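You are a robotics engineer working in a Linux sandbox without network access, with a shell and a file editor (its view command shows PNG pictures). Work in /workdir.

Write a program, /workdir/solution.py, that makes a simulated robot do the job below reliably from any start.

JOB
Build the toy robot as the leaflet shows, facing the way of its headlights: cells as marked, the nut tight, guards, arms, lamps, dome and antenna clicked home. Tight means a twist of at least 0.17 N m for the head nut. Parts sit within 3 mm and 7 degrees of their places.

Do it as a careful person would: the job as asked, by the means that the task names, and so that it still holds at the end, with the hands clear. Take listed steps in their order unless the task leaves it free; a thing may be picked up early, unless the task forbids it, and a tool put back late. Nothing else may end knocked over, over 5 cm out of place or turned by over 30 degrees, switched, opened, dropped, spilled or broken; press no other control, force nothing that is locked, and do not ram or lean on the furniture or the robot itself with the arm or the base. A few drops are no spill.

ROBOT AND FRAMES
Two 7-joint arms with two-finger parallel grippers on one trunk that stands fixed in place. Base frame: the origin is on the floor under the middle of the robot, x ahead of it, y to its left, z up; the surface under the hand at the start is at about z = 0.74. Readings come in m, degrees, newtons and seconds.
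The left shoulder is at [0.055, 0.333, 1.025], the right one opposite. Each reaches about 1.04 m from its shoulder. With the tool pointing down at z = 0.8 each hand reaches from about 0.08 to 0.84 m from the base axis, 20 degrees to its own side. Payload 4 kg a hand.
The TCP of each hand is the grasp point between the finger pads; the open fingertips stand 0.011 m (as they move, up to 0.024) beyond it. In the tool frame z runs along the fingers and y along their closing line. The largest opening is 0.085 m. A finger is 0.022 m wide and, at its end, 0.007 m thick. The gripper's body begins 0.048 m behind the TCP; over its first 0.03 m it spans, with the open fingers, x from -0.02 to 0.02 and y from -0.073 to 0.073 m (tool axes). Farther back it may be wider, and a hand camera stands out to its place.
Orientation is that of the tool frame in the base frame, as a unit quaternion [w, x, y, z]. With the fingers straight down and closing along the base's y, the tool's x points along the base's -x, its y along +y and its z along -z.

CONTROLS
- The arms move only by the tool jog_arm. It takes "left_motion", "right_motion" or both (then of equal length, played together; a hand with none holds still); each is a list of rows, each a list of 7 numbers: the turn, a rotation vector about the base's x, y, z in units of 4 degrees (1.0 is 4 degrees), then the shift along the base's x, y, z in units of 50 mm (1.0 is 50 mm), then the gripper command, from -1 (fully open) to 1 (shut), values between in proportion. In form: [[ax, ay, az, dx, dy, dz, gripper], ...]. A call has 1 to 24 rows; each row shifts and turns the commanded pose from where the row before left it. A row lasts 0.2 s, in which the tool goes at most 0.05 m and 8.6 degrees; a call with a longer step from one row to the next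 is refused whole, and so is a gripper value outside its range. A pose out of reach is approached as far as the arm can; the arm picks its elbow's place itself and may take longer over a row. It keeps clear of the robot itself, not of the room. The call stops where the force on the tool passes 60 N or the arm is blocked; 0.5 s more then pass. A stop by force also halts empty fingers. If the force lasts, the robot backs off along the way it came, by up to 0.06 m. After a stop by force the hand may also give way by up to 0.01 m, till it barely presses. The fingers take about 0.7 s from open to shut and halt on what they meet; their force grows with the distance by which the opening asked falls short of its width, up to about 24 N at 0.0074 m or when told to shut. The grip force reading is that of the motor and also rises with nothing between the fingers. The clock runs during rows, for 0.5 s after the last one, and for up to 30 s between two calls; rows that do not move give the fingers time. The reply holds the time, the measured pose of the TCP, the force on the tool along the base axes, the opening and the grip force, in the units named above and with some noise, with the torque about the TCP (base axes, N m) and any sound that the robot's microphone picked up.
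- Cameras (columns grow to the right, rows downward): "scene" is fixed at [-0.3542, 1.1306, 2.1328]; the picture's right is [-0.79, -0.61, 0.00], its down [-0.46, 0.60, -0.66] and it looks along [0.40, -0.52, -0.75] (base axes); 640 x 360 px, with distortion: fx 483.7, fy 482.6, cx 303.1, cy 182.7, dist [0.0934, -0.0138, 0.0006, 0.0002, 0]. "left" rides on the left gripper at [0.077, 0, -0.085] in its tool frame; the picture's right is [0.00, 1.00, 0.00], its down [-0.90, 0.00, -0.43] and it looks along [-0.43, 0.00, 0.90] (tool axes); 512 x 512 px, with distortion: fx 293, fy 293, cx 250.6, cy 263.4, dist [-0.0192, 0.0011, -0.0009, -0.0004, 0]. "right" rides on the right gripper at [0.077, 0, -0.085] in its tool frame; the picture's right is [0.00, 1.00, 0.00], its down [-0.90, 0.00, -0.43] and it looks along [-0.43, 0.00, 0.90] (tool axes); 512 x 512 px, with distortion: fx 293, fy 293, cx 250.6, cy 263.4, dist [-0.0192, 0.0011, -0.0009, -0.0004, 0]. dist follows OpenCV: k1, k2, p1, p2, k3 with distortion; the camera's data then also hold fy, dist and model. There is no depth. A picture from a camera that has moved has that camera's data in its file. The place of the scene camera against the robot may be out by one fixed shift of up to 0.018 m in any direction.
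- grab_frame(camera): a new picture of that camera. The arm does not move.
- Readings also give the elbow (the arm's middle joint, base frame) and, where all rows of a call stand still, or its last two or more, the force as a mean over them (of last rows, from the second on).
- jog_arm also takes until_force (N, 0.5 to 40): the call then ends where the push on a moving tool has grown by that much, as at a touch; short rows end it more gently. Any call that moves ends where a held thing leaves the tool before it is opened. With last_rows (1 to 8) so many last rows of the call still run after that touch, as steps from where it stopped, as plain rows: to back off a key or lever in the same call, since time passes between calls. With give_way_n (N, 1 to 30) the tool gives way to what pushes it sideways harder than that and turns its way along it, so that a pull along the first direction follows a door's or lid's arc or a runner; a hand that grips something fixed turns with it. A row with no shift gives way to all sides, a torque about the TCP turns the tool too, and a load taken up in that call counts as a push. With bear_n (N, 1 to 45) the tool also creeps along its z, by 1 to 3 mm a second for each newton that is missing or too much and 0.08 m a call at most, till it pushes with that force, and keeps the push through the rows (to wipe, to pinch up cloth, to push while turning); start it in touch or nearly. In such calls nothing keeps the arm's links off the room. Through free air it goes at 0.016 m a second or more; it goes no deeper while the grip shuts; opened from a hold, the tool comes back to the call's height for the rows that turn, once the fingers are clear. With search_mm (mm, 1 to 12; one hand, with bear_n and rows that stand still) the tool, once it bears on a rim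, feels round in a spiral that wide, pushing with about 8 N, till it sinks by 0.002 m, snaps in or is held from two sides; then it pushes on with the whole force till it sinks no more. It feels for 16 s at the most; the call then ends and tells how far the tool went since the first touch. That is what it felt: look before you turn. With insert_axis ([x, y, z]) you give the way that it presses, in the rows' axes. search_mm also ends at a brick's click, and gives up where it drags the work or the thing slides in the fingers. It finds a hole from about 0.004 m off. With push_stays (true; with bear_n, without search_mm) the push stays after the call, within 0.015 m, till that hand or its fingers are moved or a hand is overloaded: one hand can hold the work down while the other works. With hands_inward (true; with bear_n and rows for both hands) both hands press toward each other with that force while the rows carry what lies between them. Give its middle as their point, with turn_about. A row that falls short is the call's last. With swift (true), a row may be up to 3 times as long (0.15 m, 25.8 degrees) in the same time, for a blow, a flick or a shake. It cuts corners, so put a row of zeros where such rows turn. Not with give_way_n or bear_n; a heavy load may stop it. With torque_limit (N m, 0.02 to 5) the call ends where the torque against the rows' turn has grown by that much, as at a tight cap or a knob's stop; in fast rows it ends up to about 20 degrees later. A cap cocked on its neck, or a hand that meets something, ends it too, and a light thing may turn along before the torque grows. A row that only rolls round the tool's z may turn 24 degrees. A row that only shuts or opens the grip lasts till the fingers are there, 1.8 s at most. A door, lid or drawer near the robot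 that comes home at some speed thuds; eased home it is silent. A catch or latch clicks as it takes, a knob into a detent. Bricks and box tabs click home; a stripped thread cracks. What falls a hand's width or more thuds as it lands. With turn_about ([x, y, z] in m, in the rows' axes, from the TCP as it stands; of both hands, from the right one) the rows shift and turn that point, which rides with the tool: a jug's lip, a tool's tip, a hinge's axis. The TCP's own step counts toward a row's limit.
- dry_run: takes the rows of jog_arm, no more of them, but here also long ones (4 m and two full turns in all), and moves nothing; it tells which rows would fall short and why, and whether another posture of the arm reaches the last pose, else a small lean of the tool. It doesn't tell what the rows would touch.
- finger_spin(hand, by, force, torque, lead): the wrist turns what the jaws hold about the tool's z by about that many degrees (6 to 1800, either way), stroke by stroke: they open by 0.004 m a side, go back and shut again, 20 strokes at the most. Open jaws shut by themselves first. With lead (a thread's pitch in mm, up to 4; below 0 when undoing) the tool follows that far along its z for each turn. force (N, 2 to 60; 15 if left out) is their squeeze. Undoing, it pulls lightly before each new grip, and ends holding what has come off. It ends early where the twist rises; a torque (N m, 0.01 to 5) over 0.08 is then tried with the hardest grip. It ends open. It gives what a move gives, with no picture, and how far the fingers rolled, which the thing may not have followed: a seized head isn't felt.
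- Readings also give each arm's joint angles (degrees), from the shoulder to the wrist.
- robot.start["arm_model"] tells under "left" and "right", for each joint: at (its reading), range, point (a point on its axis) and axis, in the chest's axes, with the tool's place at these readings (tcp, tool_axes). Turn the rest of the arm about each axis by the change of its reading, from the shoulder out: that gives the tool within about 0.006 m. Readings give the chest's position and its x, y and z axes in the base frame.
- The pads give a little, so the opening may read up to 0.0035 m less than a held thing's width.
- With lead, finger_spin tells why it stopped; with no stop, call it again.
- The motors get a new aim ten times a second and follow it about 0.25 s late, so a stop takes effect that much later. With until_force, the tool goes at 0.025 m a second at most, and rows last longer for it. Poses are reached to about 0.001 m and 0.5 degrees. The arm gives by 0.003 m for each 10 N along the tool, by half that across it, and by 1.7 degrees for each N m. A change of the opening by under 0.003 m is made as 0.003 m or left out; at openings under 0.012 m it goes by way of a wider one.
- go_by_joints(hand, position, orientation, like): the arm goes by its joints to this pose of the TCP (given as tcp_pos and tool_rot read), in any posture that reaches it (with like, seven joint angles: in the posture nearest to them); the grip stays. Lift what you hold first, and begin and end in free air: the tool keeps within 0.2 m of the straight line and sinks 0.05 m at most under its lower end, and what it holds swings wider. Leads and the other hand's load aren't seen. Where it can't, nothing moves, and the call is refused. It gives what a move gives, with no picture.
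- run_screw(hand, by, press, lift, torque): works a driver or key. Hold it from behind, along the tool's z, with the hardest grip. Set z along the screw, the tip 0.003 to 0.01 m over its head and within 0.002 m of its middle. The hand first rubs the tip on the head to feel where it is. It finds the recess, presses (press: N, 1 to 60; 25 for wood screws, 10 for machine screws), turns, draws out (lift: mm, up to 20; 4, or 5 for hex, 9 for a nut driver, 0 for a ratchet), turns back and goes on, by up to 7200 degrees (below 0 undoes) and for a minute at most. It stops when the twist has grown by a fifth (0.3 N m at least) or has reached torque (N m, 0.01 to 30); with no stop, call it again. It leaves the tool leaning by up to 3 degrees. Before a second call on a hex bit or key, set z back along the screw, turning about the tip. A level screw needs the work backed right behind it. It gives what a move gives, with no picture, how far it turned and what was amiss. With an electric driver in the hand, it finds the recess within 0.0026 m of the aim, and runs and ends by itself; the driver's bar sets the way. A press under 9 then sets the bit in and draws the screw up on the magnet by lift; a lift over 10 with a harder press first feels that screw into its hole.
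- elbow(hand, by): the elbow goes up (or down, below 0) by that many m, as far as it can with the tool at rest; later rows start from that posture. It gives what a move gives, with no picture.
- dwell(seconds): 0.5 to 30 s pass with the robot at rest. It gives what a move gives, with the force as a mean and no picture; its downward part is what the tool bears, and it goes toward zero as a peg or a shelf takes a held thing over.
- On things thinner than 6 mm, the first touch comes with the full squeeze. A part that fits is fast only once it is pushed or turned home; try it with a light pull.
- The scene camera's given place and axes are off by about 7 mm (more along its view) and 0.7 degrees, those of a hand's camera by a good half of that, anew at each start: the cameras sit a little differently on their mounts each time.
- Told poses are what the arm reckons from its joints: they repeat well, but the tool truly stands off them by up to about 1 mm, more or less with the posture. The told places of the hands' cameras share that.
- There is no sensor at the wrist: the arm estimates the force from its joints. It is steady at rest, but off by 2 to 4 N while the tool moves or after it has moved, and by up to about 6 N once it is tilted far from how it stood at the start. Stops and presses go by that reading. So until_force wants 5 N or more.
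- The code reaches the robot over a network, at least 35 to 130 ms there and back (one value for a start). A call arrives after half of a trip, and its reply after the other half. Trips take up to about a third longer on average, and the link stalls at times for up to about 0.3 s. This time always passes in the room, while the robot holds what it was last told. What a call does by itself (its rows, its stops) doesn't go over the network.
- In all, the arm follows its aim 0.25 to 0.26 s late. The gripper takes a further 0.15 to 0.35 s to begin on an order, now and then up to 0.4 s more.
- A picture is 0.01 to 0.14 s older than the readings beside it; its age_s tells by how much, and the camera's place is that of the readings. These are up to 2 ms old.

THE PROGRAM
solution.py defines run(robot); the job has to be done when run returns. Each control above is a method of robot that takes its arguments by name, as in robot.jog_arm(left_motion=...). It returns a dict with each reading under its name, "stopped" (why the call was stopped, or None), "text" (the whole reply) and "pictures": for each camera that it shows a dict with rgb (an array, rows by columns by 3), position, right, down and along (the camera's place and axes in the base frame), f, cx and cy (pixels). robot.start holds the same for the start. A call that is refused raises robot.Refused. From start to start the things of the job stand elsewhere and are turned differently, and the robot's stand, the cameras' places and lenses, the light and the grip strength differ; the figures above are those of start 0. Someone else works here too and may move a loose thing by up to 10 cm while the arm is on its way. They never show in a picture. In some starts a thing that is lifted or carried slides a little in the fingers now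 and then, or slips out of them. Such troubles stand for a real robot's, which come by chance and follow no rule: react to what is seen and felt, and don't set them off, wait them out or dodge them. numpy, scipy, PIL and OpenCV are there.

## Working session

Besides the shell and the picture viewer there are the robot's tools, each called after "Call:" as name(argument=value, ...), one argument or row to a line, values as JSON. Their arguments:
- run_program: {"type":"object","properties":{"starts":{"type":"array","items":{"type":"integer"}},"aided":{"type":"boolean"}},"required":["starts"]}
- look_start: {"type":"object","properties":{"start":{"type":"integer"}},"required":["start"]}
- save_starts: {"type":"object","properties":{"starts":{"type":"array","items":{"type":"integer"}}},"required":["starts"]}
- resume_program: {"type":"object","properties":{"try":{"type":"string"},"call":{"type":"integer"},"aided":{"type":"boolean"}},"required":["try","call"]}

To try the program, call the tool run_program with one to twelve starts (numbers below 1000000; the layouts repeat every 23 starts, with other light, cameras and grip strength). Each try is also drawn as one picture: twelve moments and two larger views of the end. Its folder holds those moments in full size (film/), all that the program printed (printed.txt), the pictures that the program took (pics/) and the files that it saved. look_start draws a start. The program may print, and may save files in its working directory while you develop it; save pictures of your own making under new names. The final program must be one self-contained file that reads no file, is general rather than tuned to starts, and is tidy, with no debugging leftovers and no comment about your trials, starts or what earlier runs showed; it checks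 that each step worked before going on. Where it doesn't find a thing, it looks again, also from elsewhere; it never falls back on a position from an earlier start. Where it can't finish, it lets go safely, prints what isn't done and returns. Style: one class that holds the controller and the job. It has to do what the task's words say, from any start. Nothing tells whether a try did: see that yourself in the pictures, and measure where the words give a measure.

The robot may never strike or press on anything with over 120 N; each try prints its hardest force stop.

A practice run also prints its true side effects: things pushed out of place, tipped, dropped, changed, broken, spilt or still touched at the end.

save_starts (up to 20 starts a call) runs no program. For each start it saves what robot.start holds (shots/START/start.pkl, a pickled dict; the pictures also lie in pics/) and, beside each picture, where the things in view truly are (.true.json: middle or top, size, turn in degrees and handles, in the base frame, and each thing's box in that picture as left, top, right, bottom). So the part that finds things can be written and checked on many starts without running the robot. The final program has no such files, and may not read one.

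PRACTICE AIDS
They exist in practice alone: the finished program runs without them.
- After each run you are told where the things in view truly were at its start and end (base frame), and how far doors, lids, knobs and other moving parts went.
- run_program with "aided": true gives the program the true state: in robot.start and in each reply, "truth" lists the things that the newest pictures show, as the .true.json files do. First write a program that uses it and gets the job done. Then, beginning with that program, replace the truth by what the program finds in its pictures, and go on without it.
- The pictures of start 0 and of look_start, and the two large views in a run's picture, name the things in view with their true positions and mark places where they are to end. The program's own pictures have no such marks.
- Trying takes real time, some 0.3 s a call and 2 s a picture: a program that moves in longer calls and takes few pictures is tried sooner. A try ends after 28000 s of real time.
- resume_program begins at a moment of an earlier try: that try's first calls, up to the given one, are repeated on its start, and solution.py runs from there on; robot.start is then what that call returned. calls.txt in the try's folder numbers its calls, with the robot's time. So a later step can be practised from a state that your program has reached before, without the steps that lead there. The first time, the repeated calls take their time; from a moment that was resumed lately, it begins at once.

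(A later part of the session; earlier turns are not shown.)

```bash
cd /workdir; cat src/a_head.py src/b_kin.py
```

```text
"""Builds the toy robot of the leaflet with two arms and their hand cameras."""
import contextlib
import functools
import itertools
from types import SimpleNamespace as Record

import cv2
import numpy as np
from scipy import linalg, ndimage
from scipy.sparse.csgraph import dijkstra
from scipy.spatial.distance import cdist
from scipy.spatial.transform import Rotation

MM = 0.001
UP = np.array([0.0, 0.0, 1.0])
HANDS = ("left", "right")
OTHER = {"left": "right", "right": "left"}
TABLE_TOP, MAT_TOP = 0.740, 0.748


# ---------------------------------------------------------------- rigid poses (4 x 4, metres)

def unit(v):
    v = np.asarray(v, float)
    return v / np.maximum(np.linalg.norm(v, axis=-1, keepdims=True), 1e-12)


def turn(axis, degrees):
    """Pose(s) turned about the coordinate axis 0, 1 or 2."""
    a = np.radians(degrees)
    T = np.tile(np.eye(4), np.shape(a) + (1, 1))
    i, j = (axis + 1) % 3, (axis + 2) % 3
    T[..., i, i] = T[..., j, j] = np.cos(a)
    T[..., j, i], T[..., i, j] = np.sin(a), -np.sin(a)
    return T


def shift(x, y=None, z=None):
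    T = np.eye(4)
    T[:3, 3] = x if y is None else (x, y, z)
    return T


def pose(position, rotation):
    T = shift(position)
    T[:3, :3] = rotation[:3, :3]
    return T


def inverse(T):
    return np.linalg.inv(T)


def moved(T, points):
    return np.asarray(points) @ np.swapaxes(T[..., :3, :3], -1, -2) + (T[:3, 3] if T.ndim == 2 else T[:, None, :3, 3])


def nudged(T, step):
    """T shifted, and turned about its own origin, along the world's axes."""
    return pose(T[:3, 3] + step[:3], Rotation.from_rotvec(step[3:]).as_matrix() @ T[:3, :3])


def offset(A, B):
    """The step for which nudged(B, step) is A."""
    return np.r_[A[:3, 3] - B[:3, 3], Rotation.from_matrix(A[:3, :3] @ B[:3, :3].T).as_rotvec()]


def apart(A, B):
    """Distance and angle in degrees between two poses."""
    step = offset(A, B)
    return np.linalg.norm(step[:3]), np.degrees(np.linalg.norm(step[3:]))


def angle(a, b):
    return np.degrees(np.arccos(np.clip(np.sum(unit(a) * unit(b), axis=-1), -1, 1)))


def aligning(a, b):
    """The least turn that takes direction a to direction b."""
    return pose(np.zeros(3), Rotation.align_vectors([unit(b)], [unit(a)])[0].as_matrix())


def bearing(direction):
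    return np.degrees(np.arctan2(direction[1], direction[0]))


def heading(T):
    return bearing(T[:, 0])


def levelled(T):
    """The pose that stands upright on the mat where T is."""
    return pose(np.r_[T[:2, 3], MAT_TOP], turn(2, heading(T)))


def slope(yaw, descent):
    """The direction towards yaw that goes down by so many degrees."""
    return (turn(2, yaw) @ turn(1, descent))[:3, 0]


def downward(yaw, lean=0.0):
    """The tool pointing down with its camera looking towards yaw; it leans that way too."""
    return turn(2, yaw) @ turn(1, 180.0 - lean)


def eased(rows):
    """Shares of a way for steps of at most one of its rows, shorter at the two ends."""
    count = int(np.ceil(rows + 1e-6))
    return np.r_[0.35, 1:count, count - 0.35, count] / count if count > 1 else np.ones(1)


def between(A, B, stride):
    """Poses on the straight way from A to B."""
    distance, degrees = apart(B, A)
    return [nudged(A, share * offset(B, A)) for share in eased(max(distance / stride, degrees / 8))]


# ---------------------------------------------------------------- the arms' kinematics

SIDE = {"left": 1.0, "right": -1.0}
JOINT_LOW = np.array([-175.0, -126.0, -175.0, 2.0, -175.0, -117.0, -175.0])
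JOINT_HIGH = np.array([175.0, 126.0, 175.0, 145.0, 175.0, 117.0, 175.0])
UPPER_ARM, FOREARM, WRIST_TO_TCP = 0.4208, 0.3143, 0.3095
MOUNT = pose([0.0769, 0, -0.0847], Rotation.from_euler("zy", [90, -25.5], degrees=True).as_matrix())


def shoulder(hand):
    return np.array([0.06, 0.33 * SIDE[hand], 1.025])


def joint_signs(hand):
    s = SIDE[hand]
    return np.array([-s, 1, s, 1, s, 1, s])


def forward(hand, joints):
    """Tool poses, elbows and wrists for rows of joint angles."""
    s = SIDE[hand]
    a = np.atleast_2d(joints) * joint_signs(hand)
    T = shift(shoulder(hand)) @ turn(2, a[:, 0]) @ turn(1, a[:, 1]) @ shift(0, 0.0117 * s, 0) @ turn(2, a[:, 2])
    T = T @ shift(0, 0, UPPER_ARM) @ turn(1, a[:, 3])
    elbow = T[:, :3, 3]
    T = T @ shift(0, -0.0129 * s, FOREARM) @ turn(2, a[:, 4]) @ turn(1, a[:, 5])
    return T @ shift(0, 0, WRIST_TO_TCP) @ turn(2, a[:, 6] + 180), elbow, T[:, :3, 3]


def postures(hand, tools):
    """The joint angles that reach the poses with the elbow up; NaN where there are none."""
    tools = np.reshape(tools, (-1, 4, 4))
    wrist = tools[:, :3, 3] - WRIST_TO_TCP * tools[:, :3, 2]
    aim = wrist - shoulder(hand)
    for _ in range(3):
        reach = np.linalg.norm(aim, axis=1, keepdims=True)
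        along = aim / reach
        cosine = (UPPER_ARM ** 2 + reach ** 2 - FOREARM ** 2) / (2 * UPPER_ARM * reach)
        near = np.clip(cosine, -0.9999, 0.9999)
        upper = near * along + np.sqrt(1 - near ** 2) * np.cross(along, unit(np.cross(UP, along)))
        a = np.zeros((len(tools), 7))
        a[:, 0] = np.degrees(np.arctan2(along[:, 1], along[:, 0]))
        a[:, 1] = np.degrees(np.arctan2(np.sum(upper[:, :2] * unit(along[:, :2]), axis=1), upper[:, 2]))
        a[:, 3] = angle(upper, aim - UPPER_ARM * upper)
        aim = aim + wrist - forward(hand, a * joint_signs(hand))[2]
    R = np.swapaxes(turn(2, a[:, 0]) @ turn(1, a[:, 1] + a[:, 3]), 1, 2) @ tools
    a[:, 4] = np.degrees(np.arctan2(R[:, 1, 2], R[:, 0, 2]))
    a[:, 5] = np.degrees(np.arccos(np.clip(R[:, 2, 2], -1, 1)))
    a[:, 6] = np.degrees(np.arctan2(-R[:, 2, 1], R[:, 2, 0]))
    a[np.abs(cosine[:, 0]) > 0.9999] = np.nan
    return a * joint_signs(hand)


def skeleton(hand, joints):
    """Points of the arm for rows of joint angles: five of its links (the third is the elbow), the wrist, and the hand."""
    tool, elbow, wrist = forward(hand, joints)
    links = [shoulder(hand) + k * (elbow - shoulder(hand)) for k in (0.5, 0.75, 1)] + [elbow + k * (wrist - elbow) / 3 for k in (1, 2, 3)]
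    return np.concatenate([np.stack(links, 1), moved(tool, [(0, 0, -0.2), (0, 0, -0.1), (0, 0, 0), MOUNT[:3, 3]])], axis=1)


def swivel(hand, joints):
    """How far the elbow has swung from its highest place, in degrees."""
    _, elbow, wrist = forward(hand, joints)
    along, upper = unit(wrist[0] - shoulder(hand)), elbow[0] - shoulder(hand)
    across = unit(np.cross(UP, along))
    return np.degrees(np.arctan2(upper @ across, upper @ np.cross(along, across)))


def follow(hand, joints, tools):
    """The postures of an arm that follows the poses with the least motion of its joints."""
    track, probe = [], np.r_[np.zeros((1, 7)), 0.01 * np.eye(7)]
    for goal in list(tools) + [tools[-1]]:
        T = forward(hand, joints + probe)[0]
        spin = T[1:, :3, :3] @ T[0, :3, :3].T
        slopes = np.c_[T[1:, :3, 3] - T[0, :3, 3], spin[:, 2, 1], spin[:, 0, 2], spin[:, 1, 0]].T / 0.01
        joints = joints + slopes.T @ np.linalg.solve(slopes @ slopes.T + 1e-9 * np.eye(6), offset(goal, T[0]))
        track.append(joints)
    track = np.array(track[:-2] + track[-1:])
    track[np.linalg.norm(forward(hand, track)[0][:, :3, 3] - np.array(tools)[:, :3, 3], axis=1) > 0.02] = np.nan
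    return track


def sweep(hand, first, last):
    """Tool poses, at most a row apart, of an arm that goes straight by its joints from one posture to another."""
    shares = np.linspace(0, 1, 17)
    tools = forward(hand, first + np.outer(shares, last - first))[0]
    ways = np.linalg.norm(np.diff(tools[:, :3, 3], axis=0), axis=1)
    turns = np.degrees(Rotation.from_matrix(tools[1:, :3, :3] @ np.swapaxes(tools[:-1, :3, :3], 1, 2)).magnitude())
    rows = np.r_[0, np.cumsum(np.maximum(np.maximum(ways / 0.036, turns / 7.8), np.abs(last - first).max() / 160 + 1e-6))]
    return forward(hand, first + np.outer(np.interp(eased(rows[-1]) * rows[-1], rows, shares), last - first))[0]
```

```bash
cd /workdir; cat src/i_room.py
```

```text
# ---------------------------------------------------------------- room for the arms

RELIEF_STEP, RELIEF_LOW, RELIEF_SIZE = 1.5 * MM, np.array([-0.05, -0.8]), (760, 1150)
MARGINS = ((1.5, 1.2), (4.5, 1.8), (9.0, 2.5), (18.0, 6.0))
FINGER_FINES, BODY_FINES = (np.inf, 0.7, 0.2, 0.0), (np.inf, np.inf, 0.8, 0.3)
PARKS = {"left": pose((0.40, 0.57, 1.09), downward(-150)), "right": pose((0.44, -0.30, 1.09), downward(180))}
VIAS = np.array([pose((x, y, z), downward(180)) for x in (0.3, 0.42, 0.56) for y in np.arange(-0.25, 0.56, 0.16) for z in (0.96, 1.1)])


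def relief_cells(points):
    cells = ((points[..., :2] - RELIEF_LOW.astype(np.float32)) / RELIEF_STEP + 0.5).astype(np.int32)
    return np.ravel_multi_index((cells[..., 0], cells[..., 1]), RELIEF_SIZE, mode="clip")


def room_round(mat, bodies, joints, floor):
    """The height of all that stands about, once for each margin (sideways, upwards) of the hand and once for the
    arm's links; the places of the two arms; and the floor under which a hand doesn't travel."""
    heights = np.full(RELIEF_SIZE, TABLE_TOP, np.float32)
    pixels = lambda corners: np.int32((moved(mat, np.c_[corners, np.zeros(4)])[:, 1::-1] - RELIEF_LOW[::-1]) / RELIEF_STEP + 0.5)
    wall = oblong(1.5, 0.5) - (0, 0.5 - BENCH[0, 1])
    cv2.fillConvexPoly(heights, pixels(oblong(*MAT_HALF) * MM), MAT_TOP)
    cv2.fillConvexPoly(heights, pixels(wall), 2.0)
    points = np.concatenate([moved(T, shape.cloud) for shape, T in bodies])
    np.maximum.at(heights.reshape(-1), relief_cells(points), points[:, 2].astype(np.float32))
    disc = lambda radius: cv2.getStructuringElement(cv2.MORPH_ELLIPSE, (2 * round(radius * MM / RELIEF_STEP) + 1,) * 2)
    links = cv2.fillConvexPoly(cv2.dilate(heights, np.ones_like(disc(55))) + 0.055, pixels(wall + (0, 0.11)), 2.0)
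    return Record(layers=[cv2.dilate(heights, disc(sideways)) + upwards * MM for sideways, upwards in MARGINS], links=links,
                  floor=floor, arms={hand: skeleton(hand, joints[hand])[0] for hand in HANDS})


def strain(room, hand, joints):
    """How awkward postures are; infinite where the arm may not go."""
    points = skeleton(hand, np.nan_to_num(joints))
    spare = np.minimum(joints - JOINT_LOW, JOINT_HIGH - joints) - (0, 0, 0, 3, 0, 0, 0)
    allowed = (spare.min(1) > 2) & (points[:, 2, 1] < 0.62) & (points[:, 2, 2] > 1.12) & (points[:, 5, 0] > 0.17)
    allowed &= np.all(points[:, :5, 2] > room.links.take(relief_cells(points[:, :5])), axis=1)
    allowed &= cdist(points.reshape(-1, 3), room.arms[OTHER[hand]]).reshape(len(points), -1).min(1) > 0.16
    cramped = np.sum(np.maximum(1 - spare / (30, 30, 30, 20, 30, 18, 40), 0) ** 2, axis=1)
    return np.where(allowed, cramped + 3 * np.maximum(1 - np.abs(joints[:, 5]) / 30, 0) ** 2, np.inf)


def reach_cost(room, hand, tools):
    return strain(room, hand, postures(hand, tools))


def hand_boxes(narrow, wide):
    """Boxes (x, y, z ranges in mm, the side of +y) that hold the fingers, and the rest, between two openings."""
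    near, far, tip = narrow / MM / 2, wide / MM / 2, finger_tip(narrow) / MM
    fingers = [((-11, 11), (near, far + 6.7), (tip - 37.5, tip)), ((-9, 9), (far + 6, far + 13), (tip - 38, tip - 6))]
    body = [((-19, 19), (near, far + 18), (tip - 60, tip - 38)), ((-14, 14), (far + 18, far + 31), (-60, tip - 44)),
            ((-20, 20), (0, 40), (-98, -48)), ((-14, 14), (40, max(62, far + 31)), (-95, -57)),
            ((-37, 37), (0, 30), (-180, -95)), ((-55, -37), (0, 15), (-120, -79)), ((37, 97), (0, 15), (-115, -80)),
            ((0, 80), (0, 47), (-158, -135)), ((-44, 44), (0, 44), (-350, -180))]
    return np.array(fingers), np.array(body)


def box_points(boxes, spacings):
    """Points all over the boxes and their mirror images."""
    points = []
    for box, spacing in zip(boxes, spacings):
        grid = np.stack(np.meshgrid(*[np.linspace(*ends, int(np.ptp(ends) / spacing) + 2) for ends in box]), -1).reshape(-1, 3)
        points.append(grid[np.any((grid[..., None] == box) & (box != 0), axis=(1, 2))])
    points = np.concatenate(points)
    return np.float32(np.r_[points, points * (1, -1, 1)] * MM)


@functools.cache
def hand_probes(narrow, wide):
    """Point sets of the hand with their fines; the first sets are few, to refuse most poses quickly."""
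    fingers, body = hand_boxes(narrow, wide)
    fingers, body = box_points(fingers, (6, 8)), box_points(body, (13, 14, 14, 14, 16, 14, 14, 18, 32))
    return [(fingers[::7], FINGER_FINES[:1]), (body[::11], BODY_FINES[:2]), (fingers, FINGER_FINES), (body, BODY_FINES)]


def hand_points(*widths):
    """Points of the hand for the openings that span the given ones."""
    return np.concatenate([points for points, _ in hand_probes(round(min(widths), 3), round(max(widths), 3))[2:]])


def crowding(room, probes, tools):
    """The fines for tool poses that come near to something; infinite where they touch it."""
    cost = np.zeros(len(tools))
    for points, fines in probes:
        alive = np.flatnonzero(np.isfinite(cost))
        for chunk in np.array_split(alive, 1 + len(alive) * len(points) // 200000):
            world = moved(np.float32(tools[chunk]), points)
            cells = relief_cells(world)
            for heights, fine in zip(room.layers, fines):
                cost[chunk] += np.where(np.any(world[..., 2] < heights.take(cells), axis=1), fine, 0)
    return cost


def unobstructed(room, points, tools):
    """Whether points that ride with the tool keep a wide margin at each of its poses, and stay over the floor."""
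    world = moved(np.float32(tools), np.float32(points))
    return np.all(world[..., 2] > np.maximum(room.layers[-1].take(relief_cells(world)), room.floor) + 6 * MM, axis=1)


def exits(room, hand, tool, points, widest):
    """Poses in the open that lie in a straight line from a tool pose, with their costs; the cheapest first."""
    directions = [UP, -tool[:3, 2]] + [slope(yaw, descent) for yaw in range(0, 360, 45) for descent in (-55, -15)]
    lengths = np.arange(25) * 0.01
    options = []
    for k, direction in enumerate(directions):
        line = np.array([shift(length * direction) @ tool for length in lengths])
        cost = np.cumsum(crowding(room, [(points, (4, 0.4, 0.05))], line) + 0.03) + 0.2 * (k > 0)
        reach = reach_cost(room, hand, line)
        cost += np.where(lengths > 0, reach, min(reach[0], 2)) + np.cumsum(np.isinf(reach)) * 0.3
        free = np.flatnonzero(unobstructed(room, widest, line) & np.isfinite(cost) & (lengths >= 0.04 * (k > 0)))
        options += [(cost[i], line[i]) for i in free[:1 if k else None:5]]
    return sorted(options, key=lambda option: option[0])[:8]


def route(room, hand, joints, start, goal, loads):
    """Legs of tool poses: out into the open, across, and in to the goal; None if there is no way. The loads are
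    the points that ride with the tool on these three stretches."""
    outs, backs = exits(room, hand, start, *loads[:2]), exits(room, hand, goal, loads[2], loads[1])
    if not outs or not backs or np.isinf(reach_cost(room, hand, goal)[0]):
        return None
    vias = postures(hand, VIAS)
    vias[:, 6] = (joints[6] + postures(hand, goal)[0, 6]) / 2
    vias = vias[np.isfinite(strain(room, hand, vias))]
    nodes = np.nan_to_num(np.r_[[follow(hand, joints, between(start, tool, 0.03))[-1] for _, tool in outs],
                                postures(hand, [tool for _, tool in backs]), vias[unobstructed(room, loads[1], forward(hand, vias)[0])]])
    places = forward(hand, nodes)[0][:, :3, 3]
    weights = cdist(places, places) + cdist(nodes, nodes, "chebyshev") / 300 + 0.2
    tolls = np.add.outer([cost for cost, _ in outs], [cost for cost, _ in backs])

    @functools.cache
    def leg(first, last):
        tools = sweep(hand, nodes[first], nodes[last])
        if unobstructed(room, loads[1][::2], tools).all():
            track = follow(hand, nodes[first], tools)
            if np.isfinite(strain(room, hand, track)[min(4, len(track) - 1):]).all() and np.abs(track[-1] - nodes[last]).max() < 100:
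                return list(tools)
        weights[first, last] = np.inf
        return None

    for _ in range(400):
        lengths, before = dijkstra(weights, indices=range(len(outs)), return_predecessors=True)
        totals = lengths[:, len(outs):len(outs) + len(backs)] + tolls
        if np.isinf(totals.min()):
            break
        out, back = np.unravel_index(np.argmin(totals), totals.shape)
        chain = [len(outs) + back]
        while chain[0] != out:
            chain.insert(0, before[out, chain[0]])
        legs = [leg(first, last) for first, last in zip(chain, chain[1:])]
        if all(legs):
            return [between(start, outs[out][1], 0.014), *legs, between(backs[back][1], goal, 0.012)]
    return None


def viewpoints(room, hand, point, distance, directions):
    """Tool poses that show a point from a distance, and what they cost; best when seen along one of the directions."""
    tools = downward(*np.reshape(np.meshgrid(np.arange(0, 360, 15), (0, 12, 24, 36)), (2, -1)))
    sights = (tools @ turn(1, 8) @ MOUNT)[:, :3, 2]
    tools[:, :3, 3] = point - distance * sights - tools[:, :3, :3] @ MOUNT[:3, 3]
    astray = angle(sights[:, None], np.reshape(directions, (-1, 3))).min(1)
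    return tools, np.where(unobstructed(room, hand_points(0.085), tools), reach_cost(room, hand, tools) + (astray / 20) ** 2, np.inf)


# ---------------------------------------------------------------- ways to hold a part

def pinch(axis, width, spans, cost=0.0, middle=0.0):
    """Pads that close along an axis on a patch, given by its ranges (mm) along the two other axes."""
    ranges = [*spans[:axis], (middle, middle), *spans[axis:]]
    patch = np.stack(np.meshgrid(*[np.linspace(*ends, int(np.ptp(ends) / 2) + 1) for ends in ranges]), -1).reshape(-1, 3)
    frame = shift(patch.mean(0) * MM) @ (turn(2, 90), np.eye(4), turn(0, 90))[axis]
    return Record(frame=frame, width=width * MM, patch=moved(inverse(frame), patch * MM), cost=cost)


def rolled(grip, degrees, cost):
    """The same pinch from another side of something that is round about its x axis."""
    return Record(frame=grip.frame @ turn(0, degrees), width=grip.width, patch=grip.patch, cost=cost)


BELLOWS = pinch(1, 16.9, ((13, 52), (10.6, 10.6)))
LAMP = [pinch(1, 14.4, ((0, 0), (0, 12))), pinch(2, 19.3, ((-4, 4), (-4, 4)), 2.0, 9.65)]
PINCHES = {
    "guard": [pinch(1, 23, ((-26, 26), (0, 13))), pinch(2, 13, ((-24, 24), (-11, 11)), 1.5, 6.5)],
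    "cell": [pinch(2, 50, ((-9, 9), (-9, 9))), pinch(1, 25.6, ((0, 0), (-23, 23)), 1.5)],
    "cover": [pinch(0, 66, ((-38, 38), (0, 21))), pinch(2, 34, ((-14, 14), (-14, 14)), 1.5, 17)],
    "waist ring": [pinch(1, 45.5, ((0, 0), (0, 18))), pinch(2, 17.8, ((-16, 16), (-16, 16)), 1.5, 8.9)],
    "torso": [pinch(0, 46, ((-34, 34), (51, 68))), pinch(2, 68, ((-22, 22), (-36, 36)), 1.5, 34)],
    "backpack": [pinch(1, 36, ((-6, 6), (0, 50))), pinch(0, 29, ((-14, 14), (0, 50)), 1.0, 4.5)],
    "panel": [pinch(0, 4, ((-26, 26), (30, 54))), pinch(1, 52, ((-2, 2), (20, 54)), 1.0)],
    "neck ring": [pinch(1, 33.4, ((0, 0), (0, 12))), pinch(2, 12, ((-12, 12), (-12, 12)), 1.5, 6)],
    "head": [pinch(0, 46, ((-22, 22), (0, 38))), pinch(2, 43.8, ((-12, 12), (-12, 12)), 1.5, 21.9)],
    "nut": [pinch(1, 24.6, ((0, 0), (4, 17))), pinch(2, 17.3, ((-6, 6), (-6, 6)), 2.0, 8.65)],
    "arm": [BELLOWS] + [rolled(BELLOWS, a, 1.2) for a in (-90, -68, -45, -22, 22, 45, 68)],
    "claw": [pinch(1, 18, ((-9, 6), (0, 12))), pinch(1, 32, ((22, 22), (0, 12)), 1.0), pinch(2, 12, ((-9, 30), (-9, 9)), 1.5, 6)],
    "antenna": [pinch(1, 13.5, ((0, 0), (12, 28)))],
    "dome": [pinch(1, 41.6, ((0, 0), (0, 21)))],
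    "green lamp": LAMP, "red lamp": LAMP}


def openings(width):
    """A roomy and a tight opening of the fingers round a part."""
    return min(width + 11 * MM, 0.085), max(width + 5.5 * MM, 13 * MM)


@functools.cache
def holds(name, index):
    """Tool poses in a part's frame for one of its pinches, and their costs."""
    grip, shape = PINCHES[name][index], SHAPES[name]
    tip = finger_tip(grip.width)
    fingers, body = hand_boxes(grip.width + 0.6 * MM, grip.width + 2 * MM)
    boxes = np.r_[fingers + [(-1.5, 1.5), (0, 0), (0, 1.5)], body[:7] + [(-4, 4), (-3, 4), (-4, 4)]] * MM
    cloud = shape.cloud[::1 + len(shape.cloud) // 1200]
    tools, costs = [], []
    pitches, flips = range(0, 360, 9), (0, 180)
    if KINDS[name].spins == ROUND:
        pitches, flips = ((0, 7.5), flips) if abs(grip.frame[2, 1]) > 0.5 else (pitches, (0,))
    for pitch, flip in itertools.product(pitches, flips):
        spun = turn(1, pitch) @ turn(2, flip)
        patch = moved(spun.T, grip.patch)[:, ::2]
        step = max(2 * MM, np.ptp(patch[:, 0]) / 14)
        across = step * np.arange(np.ceil((patch[:, 0].min() - 6 * MM) / step), (patch[:, 0].max() + 6 * MM) / step)
        deep = np.arange(patch[:, 1].min() + 2.5 * MM, min(patch[:, 1].max() + 5 * MM, patch[:, 1].min() + 45 * MM), 1.5 * MM)
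        tips = np.stack(np.meshgrid(across, deep), -1).reshape(-1, 2)
        inside = np.abs(patch - tips[:, None] + (0, 18.75 * MM))
        cover = np.clip(np.min((11 * MM, 18.75 * MM) - inside, axis=2) / (3.5 * MM), 0, 1)
        size = cover.sum(1) * (2 if np.ptp(grip.patch, axis=0)[::2].min() < 5 * MM else 0.3)
        tips, cover, size = tips[size > 3], cover[size > 3], size[size > 3]
        centre = cover @ patch / cover.sum(1, keepdims=True)
        lever = np.linalg.norm(centre - moved(inverse(grip.frame @ spun), shape.middle)[::2], axis=1)
        cost = grip.cost + 8 / size + lever / (40 * MM) + (np.abs(centre[:, 0] - tips[:, 0]) / (9 * MM)) ** 2
        if name == "arm":
            cost += 2 * (inverse(grip.frame @ spun)[0, 3] < tips[:, 0])  # the fingers would hide its socket
        local = moved(inverse(grip.frame @ spun), cloud)
        places = np.c_[tips[:, 0], np.zeros(len(tips)), tips[:, 1] - tip]
        for box in boxes:
            points = local[(np.abs(local[:, 1]) > box[1, 0]) & (np.abs(local[:, 1]) < box[1, 1])]
            x, z = (points[:, k] - places[:, k:k + 1] for k in (0, 2))
            cost[np.any((x > box[0, 0]) & (x < box[0, 1]) & (z > box[2, 0]) & (z < box[2, 1]), axis=1)] = np.inf
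        tools += [grip.frame @ spun @ shift(place) for place in places[cost < 4.5]]
        costs += list(cost[cost < 4.5])
    return np.reshape(tools, (-1, 4, 4)), np.array(costs)


def alike(kind, T):
    """The poses in which a part looks as it does at T; a round one has one with a level y axis."""
    spins = kind.spins
    start = np.degrees(np.arctan2(T[2, 1], T[2, 0])) if spins == ROUND and abs(T[2, 2]) < 0.998 else 0
    return T @ turn(2, start + np.arange(spins) * 360 / spins)


def nearest_alike(kind, T, reference):
    """Of the poses in which a part looks as it does at T, the one nearest to a reference."""
    roll, pitch = heading(inverse(T) @ reference), 360 / kind.spins
    return T @ turn(2, roll if kind.spins == ROUND else pitch * round(roll / pitch))


def backed_off(tool, distance):
    """The tool moved along the direction nearest to up in which open fingers slide off what they held."""
    along = UP - 0.15 * tool[:3, 2] * (abs(tool[2, 1]) > 0.7)
    return shift(distance * unit(along - tool[:3, 1] * (along @ tool[:3, 1]))) @ tool


def lean_cost(up_in_tool):
    lean = np.degrees(np.arccos(np.clip(-up_in_tool, -1, 1)))
    return np.where(lean < 93, 0.35 * np.minimum(lean / 30, (lean / 30) ** 2), np.inf)


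def station_costs(room, tools, width, opening, rise):
    """For each hand, the cost of standing at each tool pose and of coming down to it from a height."""
    flat = tools.reshape(-1, 4, 4)
    cost = lean_cost(flat[:, 2, 2])
    alive = np.flatnonzero(np.isfinite(cost))
    cost[alive] += crowding(room, hand_probes(width, opening), flat[alive])
    alive = np.flatnonzero(np.isfinite(cost))
    costs = np.full((len(HANDS), len(flat)), np.inf)
    for k, hand in enumerate(HANDS if len(alive) else ()):
        costs[k, alive] = cost[alive] + sum(reach_cost(room, hand, shift(up * UP) @ flat[alive]) for up in (0, rise))
    return costs.reshape((len(HANDS),) + tools.shape[:-2])


def best_move(part, room, T, goals, fines, rise, coaxial=False):
    """The cheapest way to take a part at T and leave it at one of the goals, which have fines. Holds like those
    that have failed on it cost more."""
    def costs_at(tools, width, rise):
        costs = station_costs(room, tools, width, openings(width)[1], rise)
        for hand, failed in part.shunned:
            costs[HANDS.index(hand)] += np.exp(-np.sum((tools[..., :3, :3] - failed[:3, :3]) ** 2, axis=(2, 3)) / 0.3)
        return costs

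    kind, starts, best = part.kind, alike(part.kind, T), Record(cost=np.inf)
    for index, grip in enumerate(PINCHES[kind.name]):
        tools, costs = holds(kind.name, index)
        bound = costs + sum(lean_cost((tools[:, :3, 2] @ places[:, 2, :3].T).min(1)) for places in (starts, goals))
        if coaxial:
            bound[(tools[:, 2, 2] > -0.999) | (np.abs(tools[:, 0, 3]) > 0.1 * MM)] = np.inf
        for batch in np.array_split(np.argsort(bound), 1 + len(bound) * len(goals) // 1500):
            batch = batch[bound[batch] < min(best.cost - 0.25, 99)]
            put = costs_at(goals @ tools[batch, None], grip.width, rise) + fines - fines.min()
            batch, put = batch[np.isfinite(put).any((0, 2))], put[:, np.isfinite(put).any((0, 2))]
            get = costs_at(starts @ tools[batch, None], grip.width, 0.06)
            total = costs[batch] + get.min(2) + put.min(2)
            if total.min(initial=np.inf) < best.cost:
                k, g = np.unravel_index(np.argmin(total), total.shape)
                best = Record(cost=total[k, g], hand=HANDS[k], width=grip.width, hold=tools[batch[g]],
                              start=starts[np.argmin(get[k, g])], goal=np.argmin(put[k, g]))
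    best.cost += fines.min()
    if np.isfinite(best.cost):
        best.goal, (roomy, tight) = goals[best.goal], openings(best.width)
        crowds = [crowding(room, hand_probes(best.width, w), (best.start @ best.hold)[None])[0] for w in (roomy, tight)]
        best.opening = roomy if crowds[0] <= crowds[1] + 0.3 else tight
    return best


def free_spot(room):
    """A roomy place on the mat that both hands reach well."""
    on_mat = cv2.distanceTransform(np.uint8(np.abs(room.layers[0] - MAT_TOP) < 3 * MM), cv2.DIST_L2, 3)[::4, ::4] * RELIEF_STEP
    space = cv2.distanceTransform(np.uint8(room.layers[0] < MAT_TOP + 3 * MM), cv2.DIST_L2, 3)[::4, ::4] * RELIEF_STEP
    xy = RELIEF_LOW + RELIEF_STEP * np.moveaxis(np.indices(RELIEF_SIZE)[:, ::4, ::4], 0, -1)
    merit = 3 * np.minimum(on_mat, 0.05) + np.minimum(space, 0.11) - 0.15 * np.linalg.norm(xy - (0.42, 0.05), axis=-1)
    return np.r_[xy[np.unravel_index(np.argmax(merit), merit.shape)], MAT_TOP]


def landings(kind, sides, spot, price):
    """Sets of poses in which a part may be let go to rest on one of the sides at a spot, and their fines, which
    include the price of that rest; level ones come first, then tipped ones."""
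    for side in sides:
        count = 1 if kind.spins == ROUND and abs(side[2, 2]) > 0.5 else 6
        rests = [standing(kind.shape, turn(2, 360 * k / count) @ side, spot) for k in range(count)]
        rests = [(rest, fine) for rest, fine in zip(rests, map(price, rests)) if np.isfinite(fine)]
        for tips in ([np.eye(4)], [turn(axis, a) for axis in (0, 1) for a in (-18, 18)]) if rests else ():
            options = [(shift(drop * UP) @ standing(kind.shape, variant @ tip, spot), fine + drop / (6 * MM))
                       for rest, fine in rests for variant in (alike(kind, rest)[::2] if kind.spins == ROUND else [rest])
                       for tip in tips for drop in (0, 3 * MM, 7 * MM)]
            yield tuple(map(np.array, zip(*options)))


def side_of(T):
    """The side on which a part at T lies."""
    return min(SIDES, key=lambda side: angle(side[2, :3], T[2, :3]))


def best_stopover(part, room, spot, direct, onward):
    """The cheapest way to set a part down at a spot, from where the onward cost is less than the direct one; if the
    part can't be stood upright, it is brought a step nearer to that."""
    kind, side = part.kind, side_of(part.T)
    if kind.name in HOMES:
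        return Record(cost=np.inf)
    choices = [landings(kind, SIDES[:1], spot, lambda rest: cost if (cost := onward(rest)) < direct - 1.5 else np.inf)]
    if side is not SIDES[0] and np.isinf(direct):
        sides = SIDES[1:2] if kind.spins == ROUND else SIDES[1:5] if side is SIDES[5] else [side] + SIDES[1:5]
        choices.append(landings(kind, sides, spot, lambda rest: min(onward(rest), 8)))
    for goals, fines in itertools.chain(*choices):
        move = best_move(part, room, part.T, goals, fines, 0.06)
        if np.isfinite(move.cost):
            return move
    return Record(cost=np.inf)


def best_press(room, point):
    """The hand and the tool pose in which the shut fingers press best on a point, with their tip or one of its edges."""
    edges = [shift(0, 0, -finger_tip(0))] + [
        turn(axis, side * lean) @ shift(-side * np.array(edge) * MM - finger_tip(0) * UP)
        for axis, edge in ((0, (0, 6, 0)), (1, (-9, 0, 0))) for side in (1, -1) for lean in (12, 24, 36, 48)]
    tools = (shift(point) @ downward(np.arange(0, 360, 15))[:, None] @ edges).reshape(-1, 4, 4)
    costs = station_costs(room, shift(5 * MM * UP) @ tools, 0.0, 0.0, 0.04) + 2 * lean_cost(tools[:, 2, 2])
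    k, best = np.unravel_index(np.argmin(costs), costs.shape)
    return Record(cost=costs[k, best], hand=HANDS[k], tool=tools[best])


# ---------------------------------------------------------------- the leaflet's steps

def leaflet_step(label, name, parent, place, depth, proud=2.5, click=None, drop=0, gate=0, tip=0):
    """A part's seat on its parent, how deep it goes in and how proud of the seat it may stop (mm); at what height to
    press for its click; how far it may fall into the seat; from how far aside it must come."""
    return Record(label=label, kind=KINDS[name], parent=parent, seat=shift(np.multiply(place, MM)) @ turn(1, tip), depth=depth * MM,
                  proud=proud * MM, click=click and click * MM, drops=np.unique(np.linspace(0, drop, 4)) * MM, gate=gate * MM)


STEPS = [
    leaflet_step("left guard", "guard", "base", (0, 57, 40), 8, 4, click=13),
    leaflet_step("right guard", "guard", "base", (0, -57, 40), 8, 4, click=13),
    leaflet_step("right cell", "cell", "base", (0, -23, 41), 12, drop=6, tip=90),
    leaflet_step("left cell", "cell", "base", (0, 23, 41), 12, drop=6, tip=-90),
    leaflet_step("cover", "cover", "base", (0, 0, 40), 178),
    leaflet_step("waist ring", "waist ring", "base", (0, 0, 74), 144),
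    leaflet_step("torso", "torso", "base", (0, 0, 92), 126, drop=9),
    leaflet_step("backpack", "backpack", "torso", (-42.5, 0, 12), 38),
    leaflet_step("panel", "panel", "torso", (25.5, 0, 12), 38, drop=20),
    leaflet_step("neck ring", "neck ring", "base", (0, 0, 160), 58),
    leaflet_step("head", "head", "base", (0, 0, 172), 46),
    leaflet_step("nut", "nut", "head", (0, 0, 38), 8, 9),
    leaflet_step("left arm", "arm", "torso", (0, 52, 44), 14, 8, click=22, gate=10),
    leaflet_step("right arm", "arm", "torso", (0, -52, 44), 14, 8, click=22, gate=-10),
    leaflet_step("left claw", "claw", "left arm", (64.7, 0, 10), 13),
    leaflet_step("right claw", "claw", "right arm", (64.7, 0, 10), 13),
    leaflet_step("green lamp", "green lamp", "head", (0, 37, 23.2), 8, 4.5, click=19.3),
    leaflet_step("red lamp", "red lamp", "head", (0, -37, 23.2), 8, 4.5, click=19.3),
    leaflet_step("dome", "dome", "head", (0, 0, 38), 18, 5, click=34),
    leaflet_step("antenna", "antenna", "backpack", (0, 0, 37), 11.5, 5, click=93)]


def seats(step, parent):
    """The poses in which a part may be let go at its step, and their fines."""
    return (np.concatenate([shift(drop * UP) @ alike(step.kind, parent @ step.seat) for drop in step.drops]),
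            np.repeat(step.drops, step.kind.spins) / (12 * MM))
```

```bash
cd /workdir; sed -n 1,330p src/j_job.py
```

```text
# ---------------------------------------------------------------- the controller and the job

SURVEY = [("left", (0.45, 0.52), 100), ("right", (0.45, -0.26), -90), ("right", (0.45, -0.02), -90), ("left", (0.45, 0.27), 90)]
SECOND_SURVEY = [("left", (0.36, 0.38), 180), ("left", (0.62, 0.38), -60), ("right", (0.36, -0.12), 180), ("right", (0.62, -0.14), 60)]
PECKS = np.array([(0, 0, 0), (0, 0, 0), (1, 0, 1), (-1, 0, -1), (0, 1, -1), (0, -1, 1), (1, 1, 0), (-1, -1, 0), (1, -1, 0),
                  (-1, 1, 0)]) * (0.9 * MM, 0.9 * MM, 0.015)
PUSHES = (24, 32, 40)
NUT_PITCH, NUT_TORQUE = 1.0, 0.25
TRIES = 12


@functools.lru_cache(8)
def finger_mesh(tenths):
    return mesh(finger_pieces(tenths * 0.1 * MM), 20)


class ToyBuilder:
    """Finds the parts with the hand cameras and fits them in the leaflet's order, checking each one.

    A setback raises RuntimeError; the step is then taken up again from what is seen."""

    def __init__(self, robot):
        self.robot, self.state, self.setbacks = robot, robot.start, (RuntimeError, robot.Refused)
        self.orders = dict.fromkeys(HANDS, -1.0)
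        self.mounts = dict.fromkeys(HANDS, MOUNT)
        self.biases = {hand: np.zeros(3) for hand in HANDS}
        self.misreadings = {hand: [] for hand in HANDS}
        self.whites = dict.fromkeys(HANDS, np.full(3, 128.0))
        self.mat, self.fixtures = shift(0.48, 0.06, MAT_TOP), []
        self.parts = [Record(kind=kind, T=None, last=None, plain=False, shunned=[], views=[], fast=False)
                      for kind in KINDS.values() for _ in range(kind.count)]
        self.toy, self.held, self.clicked = {"base": self.parts[0]}, None, False

    # ------------------------------------------------------------ moving

    def call(self, control, **arguments):
        """Works a control; tells whether it ran to its end."""
        self.state = getattr(self.robot, control)(**arguments)
        self.clicked |= any(sound in self.state["text"].partition("heard:")[2] for sound in ("snap", "click"))
        if self.held and self.width(self.held.hand) < 0.5 * self.held.width:
            part, self.held = self.held, None
            part.T, part.last = None, (self.tool(part.hand) @ inverse(part.hold))[:3, 3]
            raise RuntimeError("the %s slipped out of the fingers" % part.kind.name)
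        stopped = self.state["stopped"]
        if stopped and self.held and control != "dwell":
            self.call("dwell", seconds=0.5)
        return not stopped

    def reading(self, hand):
        w, *xyz = self.state[hand + "_tool_rot"]
        return pose(self.state[hand + "_tcp_pos"], Rotation.from_quat([*xyz, w]).as_matrix())

    def tool(self, hand):
        return shift(self.biases[hand] + np.mean(self.misreadings[hand], axis=0)) @ self.reading(hand)

    def joints(self, hand):
        return np.array(self.state[hand + "_joint angles"], float)

    def width(self, hand):
        return self.state[hand + "_grip_width"]

    def play(self, hand, steps, **options):
        """Plays steps (a shift and a rotation vector each) as rows; tells whether nothing stopped the hand."""
        rows = []
        for step in np.reshape(steps, (-1, 6)):
            count = 1 + int(max(np.linalg.norm(step[:3]) / 0.049, np.degrees(np.linalg.norm(step[3:])) / 8.5))
            rows += [[*np.degrees(step[3:]) / 4 / count, *step[:3] / 0.05 / count, self.orders[hand]]] * count
        return all(self.call("jog_arm", **{hand + "_motion": rows[k:k + 24]}, **options) for k in range(0, len(rows), 24))

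    def jog(self, hand, poses):
        return self.play(hand, list(map(offset, poses, [self.tool(hand), *poses])))

    def glide(self, hand, goal, stride=0.01):
        return self.jog(hand, between(self.tool(hand), goal, stride))

    def creep(self, hand, goal, stride=0.005, force=8):
        """A straight, slow move that ends at a touch."""
        count = 1 + int(max(np.divide(apart(goal, self.tool(hand)), (stride, 4))))
        return self.play(hand, [offset(goal, self.tool(hand)) / count] * count, until_force=force)

    def settle(self, hand, goal):
        """Takes out what the arm is still off its goal."""
        for _ in range(3):
            if np.any(np.greater(apart(goal, self.tool(hand)), (0.3 * MM, 0.3))):
                self.glide(hand, goal, 0.005)

    def push(self, hand, force, wobble=0.0):
        """Bears down on what is under the hand, circling a little if that brings no click."""
        self.play(hand, np.zeros((10, 6)), bear_n=force, insert_axis=[0, 0, -1])
        if wobble and not self.clicked:
            ring = np.r_[np.zeros((1, 2)), circle(wobble, 8), np.zeros((1, 2))]
            self.play(hand, np.c_[np.diff(ring, axis=0), np.zeros((9, 4))], bear_n=force, insert_axis=[0, 0, -1])

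    def order(self, hand, opening):
        self.orders[hand] = float(np.clip(1 - 2 * opening / 0.085, -1, 1))

    def grip(self, hand, opening):
        self.order(hand, opening)
        self.play(hand, np.zeros(6))

    def raise_elbow(self, hand):
        if abs(swivel(hand, self.joints(hand))) > 12:
            self.call("elbow", hand=hand, by=0.3)

    def travel(self, hand, goal, opening=None):
        """Goes to a pose in free air, round what stands between; tells whether it got there."""
        self.raise_elbow(hand)
        widths = self.width(hand), self.width(hand) if opening is None else opening
        loads = [hand_points(widths[0]), hand_points(*widths), hand_points(widths[1])]
        if self.held and self.held.hand == hand:
            loads = [np.r_[points, moved(inverse(self.held.hold), self.held.kind.shape.cloud[::7])] for points in loads]
        legs = route(self.room(self.held, parked=False), hand, self.joints(hand), self.tool(hand), goal, loads)
        for k, leg in enumerate(legs or ()):
            if k == 1 and opening is not None:
                self.order(hand, opening)
            if k > 1:
                self.raise_elbow(hand)
            if apart(leg[-1], self.tool(hand))[0] > 0.5 * MM or len(leg) > 1 or k == 1:
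                if not self.jog(hand, leg) or apart(leg[-1], self.tool(hand))[0] > 0.02:
                    return False
        return bool(legs) and np.all(np.less(apart(goal, self.tool(hand)), (8 * MM, 5)))

    def park(self, hand):
        for _ in range(2):
            if apart(self.tool(hand), PARKS[hand])[0] > 0.01:
                self.travel(hand, PARKS[hand], 0.085)

    def reach(self, hand, goal, opening=None):
        """Parks the other hand and takes this one to a pose."""
        self.park(OTHER[hand])
        if not self.travel(hand, goal, opening):
            raise RuntimeError("the %s hand found no way" % hand)

    # ------------------------------------------------------------ seeing

    def bodies(self, *but):
        return self.fixtures + [(p.kind.shape, p.T) for p in self.parts if p.T is not None and not any(p is other for other in but)]

    def loose(self, kind):
        return [p for p in self.parts if p.kind is kind and not any(p is other for other in self.toy.values())]

    def room(self, *but, parked=True):
        joints = {hand: postures(hand, PARKS[hand]) if parked else self.joints(hand) for hand in HANDS}
        floor = MAT_TOP + (0.27 if self.toy["base"].T is None else 0.06)
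        return room_round(self.mat, [(STANDS, self.mat)] + self.bodies(*but), joints, floor)

    def view_of(self, hand, picture):
        matrix = np.array([[picture["f"], 0, picture["cx"]], [0, picture["fy"], picture["cy"]], [0, 0, 1]])
        warp = cv2.initUndistortRectifyMap(matrix, np.array(picture["dist"]), None, matrix, picture["rgb"].shape[1::-1], cv2.CV_32FC1)
        axes = Rotation.from_matrix(np.transpose([picture[k] for k in ("right", "down", "along")])).as_matrix()
        told = pose(picture["position"], axes) @ inverse(MOUNT)
        self.misreadings[hand].append(told[:3, 3] - self.reading(hand)[:3, 3])
        tool = shift(self.biases[hand]) @ told
        view = Record(image=cv2.remap(picture["rgb"], *warp, cv2.INTER_CUBIC, borderMode=cv2.BORDER_REPLICATE),
                      focal=matrix.diagonal()[:2], centre=matrix[:2, 2], hand=hand, told=told, tool=tool,
                      camera=tool @ self.mounts[hand], fingers=finger_mesh(round(self.width(hand) / MM * 10)),
                      white=self.whites[hand], slack=0.4 * MM)
        view.tones = colour_index(view, view.image).astype(np.int32)
        return view

    def look(self, hand):
        self.call("dwell", seconds=0.5)
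        return self.view_of(hand, self.robot.grab_frame(camera=hand)["pictures"][hand])

    def look_at(self, point, distance, directions, hands=HANDS):
        """A list with a view of the point, along one of the directions if possible; empty if no hand gets there."""
        room = self.room()
        options = [(cost + 0.5 * (apart(self.tool(OTHER[hand]), PARKS[OTHER[hand]])[0] > 0.01), hand, tool)
                   for hand in hands for tool, cost in zip(*viewpoints(room, hand, point, distance, directions))]
        for cost, hand, tool in sorted(options, key=lambda option: option[0])[:4]:
            if np.isfinite(cost):
                self.park(OTHER[hand])
                if self.travel(hand, tool, 0.085):
                    return [self.look(hand)]
        return []

    def look_round(self, places):
        """Views of the bench from above."""
        views = []
        for hand, (x, y), yaw in places:
            if abs(y - self.tool(OTHER[hand])[1, 3]) < 0.35:
                self.park(OTHER[hand])
            if self.travel(hand, pose((x, y, 1.06), downward(yaw)), None if self.held else 0.085):
                views.append(self.look(hand))
        return views

    def whiten(self, views):
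        for hand in HANDS:
            self.whites[hand] = whiteness([view for view in views if view.hand == hand])
        for view in views:
            view.white = self.whites[view.hand]
            view.tones = colour_index(view, view.image).astype(np.int32)

    def survey(self):
        """Calibrates the cameras and finds the mat, the leaflet and all the parts."""
        views = [self.view_of(hand, self.state["pictures"][hand]) for hand in HANDS] + self.look_round(SURVEY)
        self.whiten(views)
        self.mounts, self.biases = calibrate(views, [], (28, 20, 12, 6, 3))
        self.mat = find_mat(views).T
        self.fixtures = [(LEAFLET, find_leaflet(views, self.mat).T), (STANDS, self.mat)]
        base = self.toy["base"]
        if not self.find(base, views, SIDES[:1]) and not self.find(base, views + self.look_round(SECOND_SURVEY), SIDES[:1]):
            raise RuntimeError("the base was not found")
        for hand, yaw, descent in (("left", 60, 72), ("left", 5, 55), ("right", -5, 55), ("right", -60, 72)):
            views += self.look_at(moved(base.T, (0, 0, 0.05)), 0.34, slope(yaw, descent), [hand])
        self.whiten(views)
        mark = Record(shape=base.kind.shape, T=levelled(base.T), prior=certainty((0.02, 0.02, 1e-4), (0.02, 0.02, 5)))
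        self.mounts, self.biases = calibrate(views, [mark], (8, 6, 4, 3, 2, 1.5))
        base.T, base.views = mark.T, views
        self.mat = fit(MAT, self.mat, certainty((0.01, 0.01, 1e-4), (0.02, 0.02, 2)), views, self.bodies(), (3, 2)).T
        self.fixtures[1] = (STANDS, self.mat)
        missing = [part for part in self.parts[1:] if not self.find(part, views, part.kind.lies)]
        if missing:
            views = views + self.look_round(SECOND_SURVEY)
        for part in missing:
            self.find(part, views, SIDES)
        base.plain = twin_proof(base.kind, base.T, views, self.bodies(base)) > 2
        self.study(base)

    def find(self, part, views, sides):
        """Searches views for a part; tells whether they show it."""
        kind, others = part.kind, self.bodies(part)
        found = Record(match=0)
        if kind.name in HOMES:
            mark_free(views, others, self.mat)
            found = judged(kind, self.mat @ HOMES[kind.name], certainty((0.002, 0.002, 0.0005), (3, 3, 2)), views, others)
            found.merit, found.plain = 1, True
        if found.match < 0.45:
            found = search(kind, views, others, self.mat, sides)
        part.T, part.plain, part.views = found.T if found.merit > 0.5 else None, found.plain, views
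        return part.T is not None

    def recover(self, part):
        """Looks for a lost part: round the place where it was last, all over the bench, then behind the toy."""
        near = lambda point, yaws: sum((self.look_at(np.r_[point[:2], MAT_TOP], 0.33, slope(yaw, 66)) for yaw in yaws), [])
        views, foot = [], self.toy["base"].T[:3, 3]
        for more in (lambda: [] if part.last is None else near(part.last, (-70, 70)), lambda: self.look_round(SURVEY),
                     lambda: self.look_round(SECOND_SURVEY), lambda: near(foot + (0.09, 0, 0), (-110, 110))):
            views = views + more()
            if views and self.find(part, views, SIDES):
                return
        raise RuntimeError("the %s was not found" % part.kind.name)

    def inspect(self, part, view):
        """Refines a loose part's pose with a close view."""
        kind, others = part.kind, self.bodies(part)
        middle = moved(part.T, kind.shape.middle)
        distance = lambda old: np.linalg.norm(old.camera[:3, 3] - middle)
        views = [view] + sorted(part.views, key=distance)[:5]
        for old in views[1:]:
            old.slack = 1.5 * MM
        mark_free(views, others, self.mat)
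        if kind.name in HOMES and part.T[2, 2] > 0.98:
            found = judged(kind, part.T, certainty((0.002, 0.002, 0.0007), (3, 3, 2)), views, others, (7, 4, 2.5, 1.5))
            found.plain = True
        else:
            sides = kind.lies if any(side_of(part.T) is side for side in kind.lies) else SIDES
            found = identify(kind, middle, views, others, self.mat, sides, [part.T])
        if fit(kind.shape, found.T, found.information, [view], others, (2,)).match < 0.4:
            part.T, part.last = None, middle
            raise RuntimeError("the %s is not where it was" % kind.name)
        part.T, part.plain, part.views = nearest_alike(kind, found.T, part.T), found.plain, views

    def study(self, part):
        """Looks at a loose part from more sides until it is plain which way it lies."""
        shape = part.kind.shape
        axis = part.T[:3, 0 if abs(part.T[2, 2]) > 0.7 else 2]
        for turns in (0, 90, 45) if part.kind.name in TWINS else (90, 0):
            if not part.plain:
                sights = [slope(bearing(axis) + turns + back, 50) for back in (0, 180)]
                for view in self.look_at(moved(part.T, shape.middle), 0.2 + shape.radius, sights):
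                    self.inspect(part, view)

    def track(self, view, parent):
        """Brings the toy's pose, and that of one of its parts, into line with a view."""
        base, parts = self.toy["base"], list(self.toy.values())
        before, others, view.slack = base.T, self.bodies(*parts), 0.05 * MM
        whole = joined([(p.kind.shape, inverse(before) @ p.T) for p in parts])
        found = fit(whole, levelled(before), certainty((0.002, 0.002, 0.0007), (0.15, 0.15, 0.5)), [view], others, (6, 3, 2, 1.5))
        if found.match < 0.45:
            loose = certainty((0.006, 0.006, 0.0007), (0.15, 0.15, 4))
            found = clearly_best(found, [fit(whole, levelled(before), loose, [view], others, (10, 6, 3, 2, 1.5),
                                             nudged(before, np.r_[xy, 0, 0, 0, yaw])) for xy in circle(4 * MM, 4) for yaw in (-0.04, 0.04)], 0.15)
        lost = found.match < 0.25 and found.seen > 40
        if lost:
            self.glide(view.hand, shift(max(1.12 - view.tool[2, 3], 0) * UP) @ self.tool(view.hand))
            found = search(Record(**{**vars(base.kind), "shape": whole}), self.look_round(SURVEY), others, self.mat, SIDES[:1])
        if not lost or found.merit > 0.5:
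            for part in parts:
                part.T = found.T @ inverse(before) @ part.T
        if lost:
            raise RuntimeError("the toy is not where it was")
        if parent is not base:
            found = fit(parent.kind.shape, parent.T, certainty(0.0005, (0.4, 0.4, 1.5)), [view], self.bodies(parent), (3, 2, 1.5))
            if found.match > 0.3:
                parent.T = found.T

    def regard_held(self, view, doubt=False):
        """Measures how the part sits in the fingers; in doubt, it may have slid or swung far."""
        part, others, view.slack = self.held, self.bodies(self.held), 0.05 * MM
        guess = view.tool @ inverse(part.hold)
        prior = lambda slid, swung: certainty((slid, 0.00025, slid), (1, swung, 1), view.tool, view.tool[:3, 3] - guess[:3, 3])
        found = fit(part.kind.shape, guess, prior(0.0012, 3), [view], others, (8, 4, 2.5, 1.5))
        if doubt or found.match < 0.62:
            slides = [turn(1, a) for a in (-20, -10, -5, 5, 10, 20)] + [shift(x * MM, 0, z * MM) for x, z in ((4, 0), (-4, 0), (0, 4), (0, 9))]
            found = clearly_best(found, [fit(part.kind.shape, guess, prior(0.004, 10), [view], others, (8, 4, 2.5, 1.5),
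                                             view.tool @ slide @ inverse(part.hold)) for slide in slides], 0.06)
        part.T = found.T if found.match > 0.25 else guess
        part.hold = inverse(part.T) @ view.tool
        if found.match <= 0.25 and found.seen > 30:
            raise RuntimeError("the %s is not seen in the fingers" % part.kind.name)

    def check(self, step, part, views):
        """Measures a part that was let go on the toy, with more looks if need be; tells whether it sits in its seat."""
        parent, there, seated = self.toy[step.parent], False, False
        for yaw in (None, 50, -50):
            if yaw is not None:
                middle = moved(parent.T @ step.seat, step.kind.shape.middle)
                inward = (self.toy["base"].T[:3, 3] - middle)[:2]
                views = views + self.look_at(middle, 0.23, slope(yaw + bearing(inward) * (np.linalg.norm(inward) > 0.01), 45))
            if views:
                self.track(views[-1], parent)
                seat = nearest_alike(step.kind, parent.T @ step.seat, part.T)
                found = on_seat(step.kind.shape, seat, step.depth, views, self.bodies(part))
                there = found.match > 0.35 and found.share > 0.6
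                seated = there and np.all(np.less(apart(found.T, seat), (2.5 * MM, 5)))
                if there and found.evidence > 40 and (seated or step.click and not part.fast and found.match > 0.6):
                    break
```

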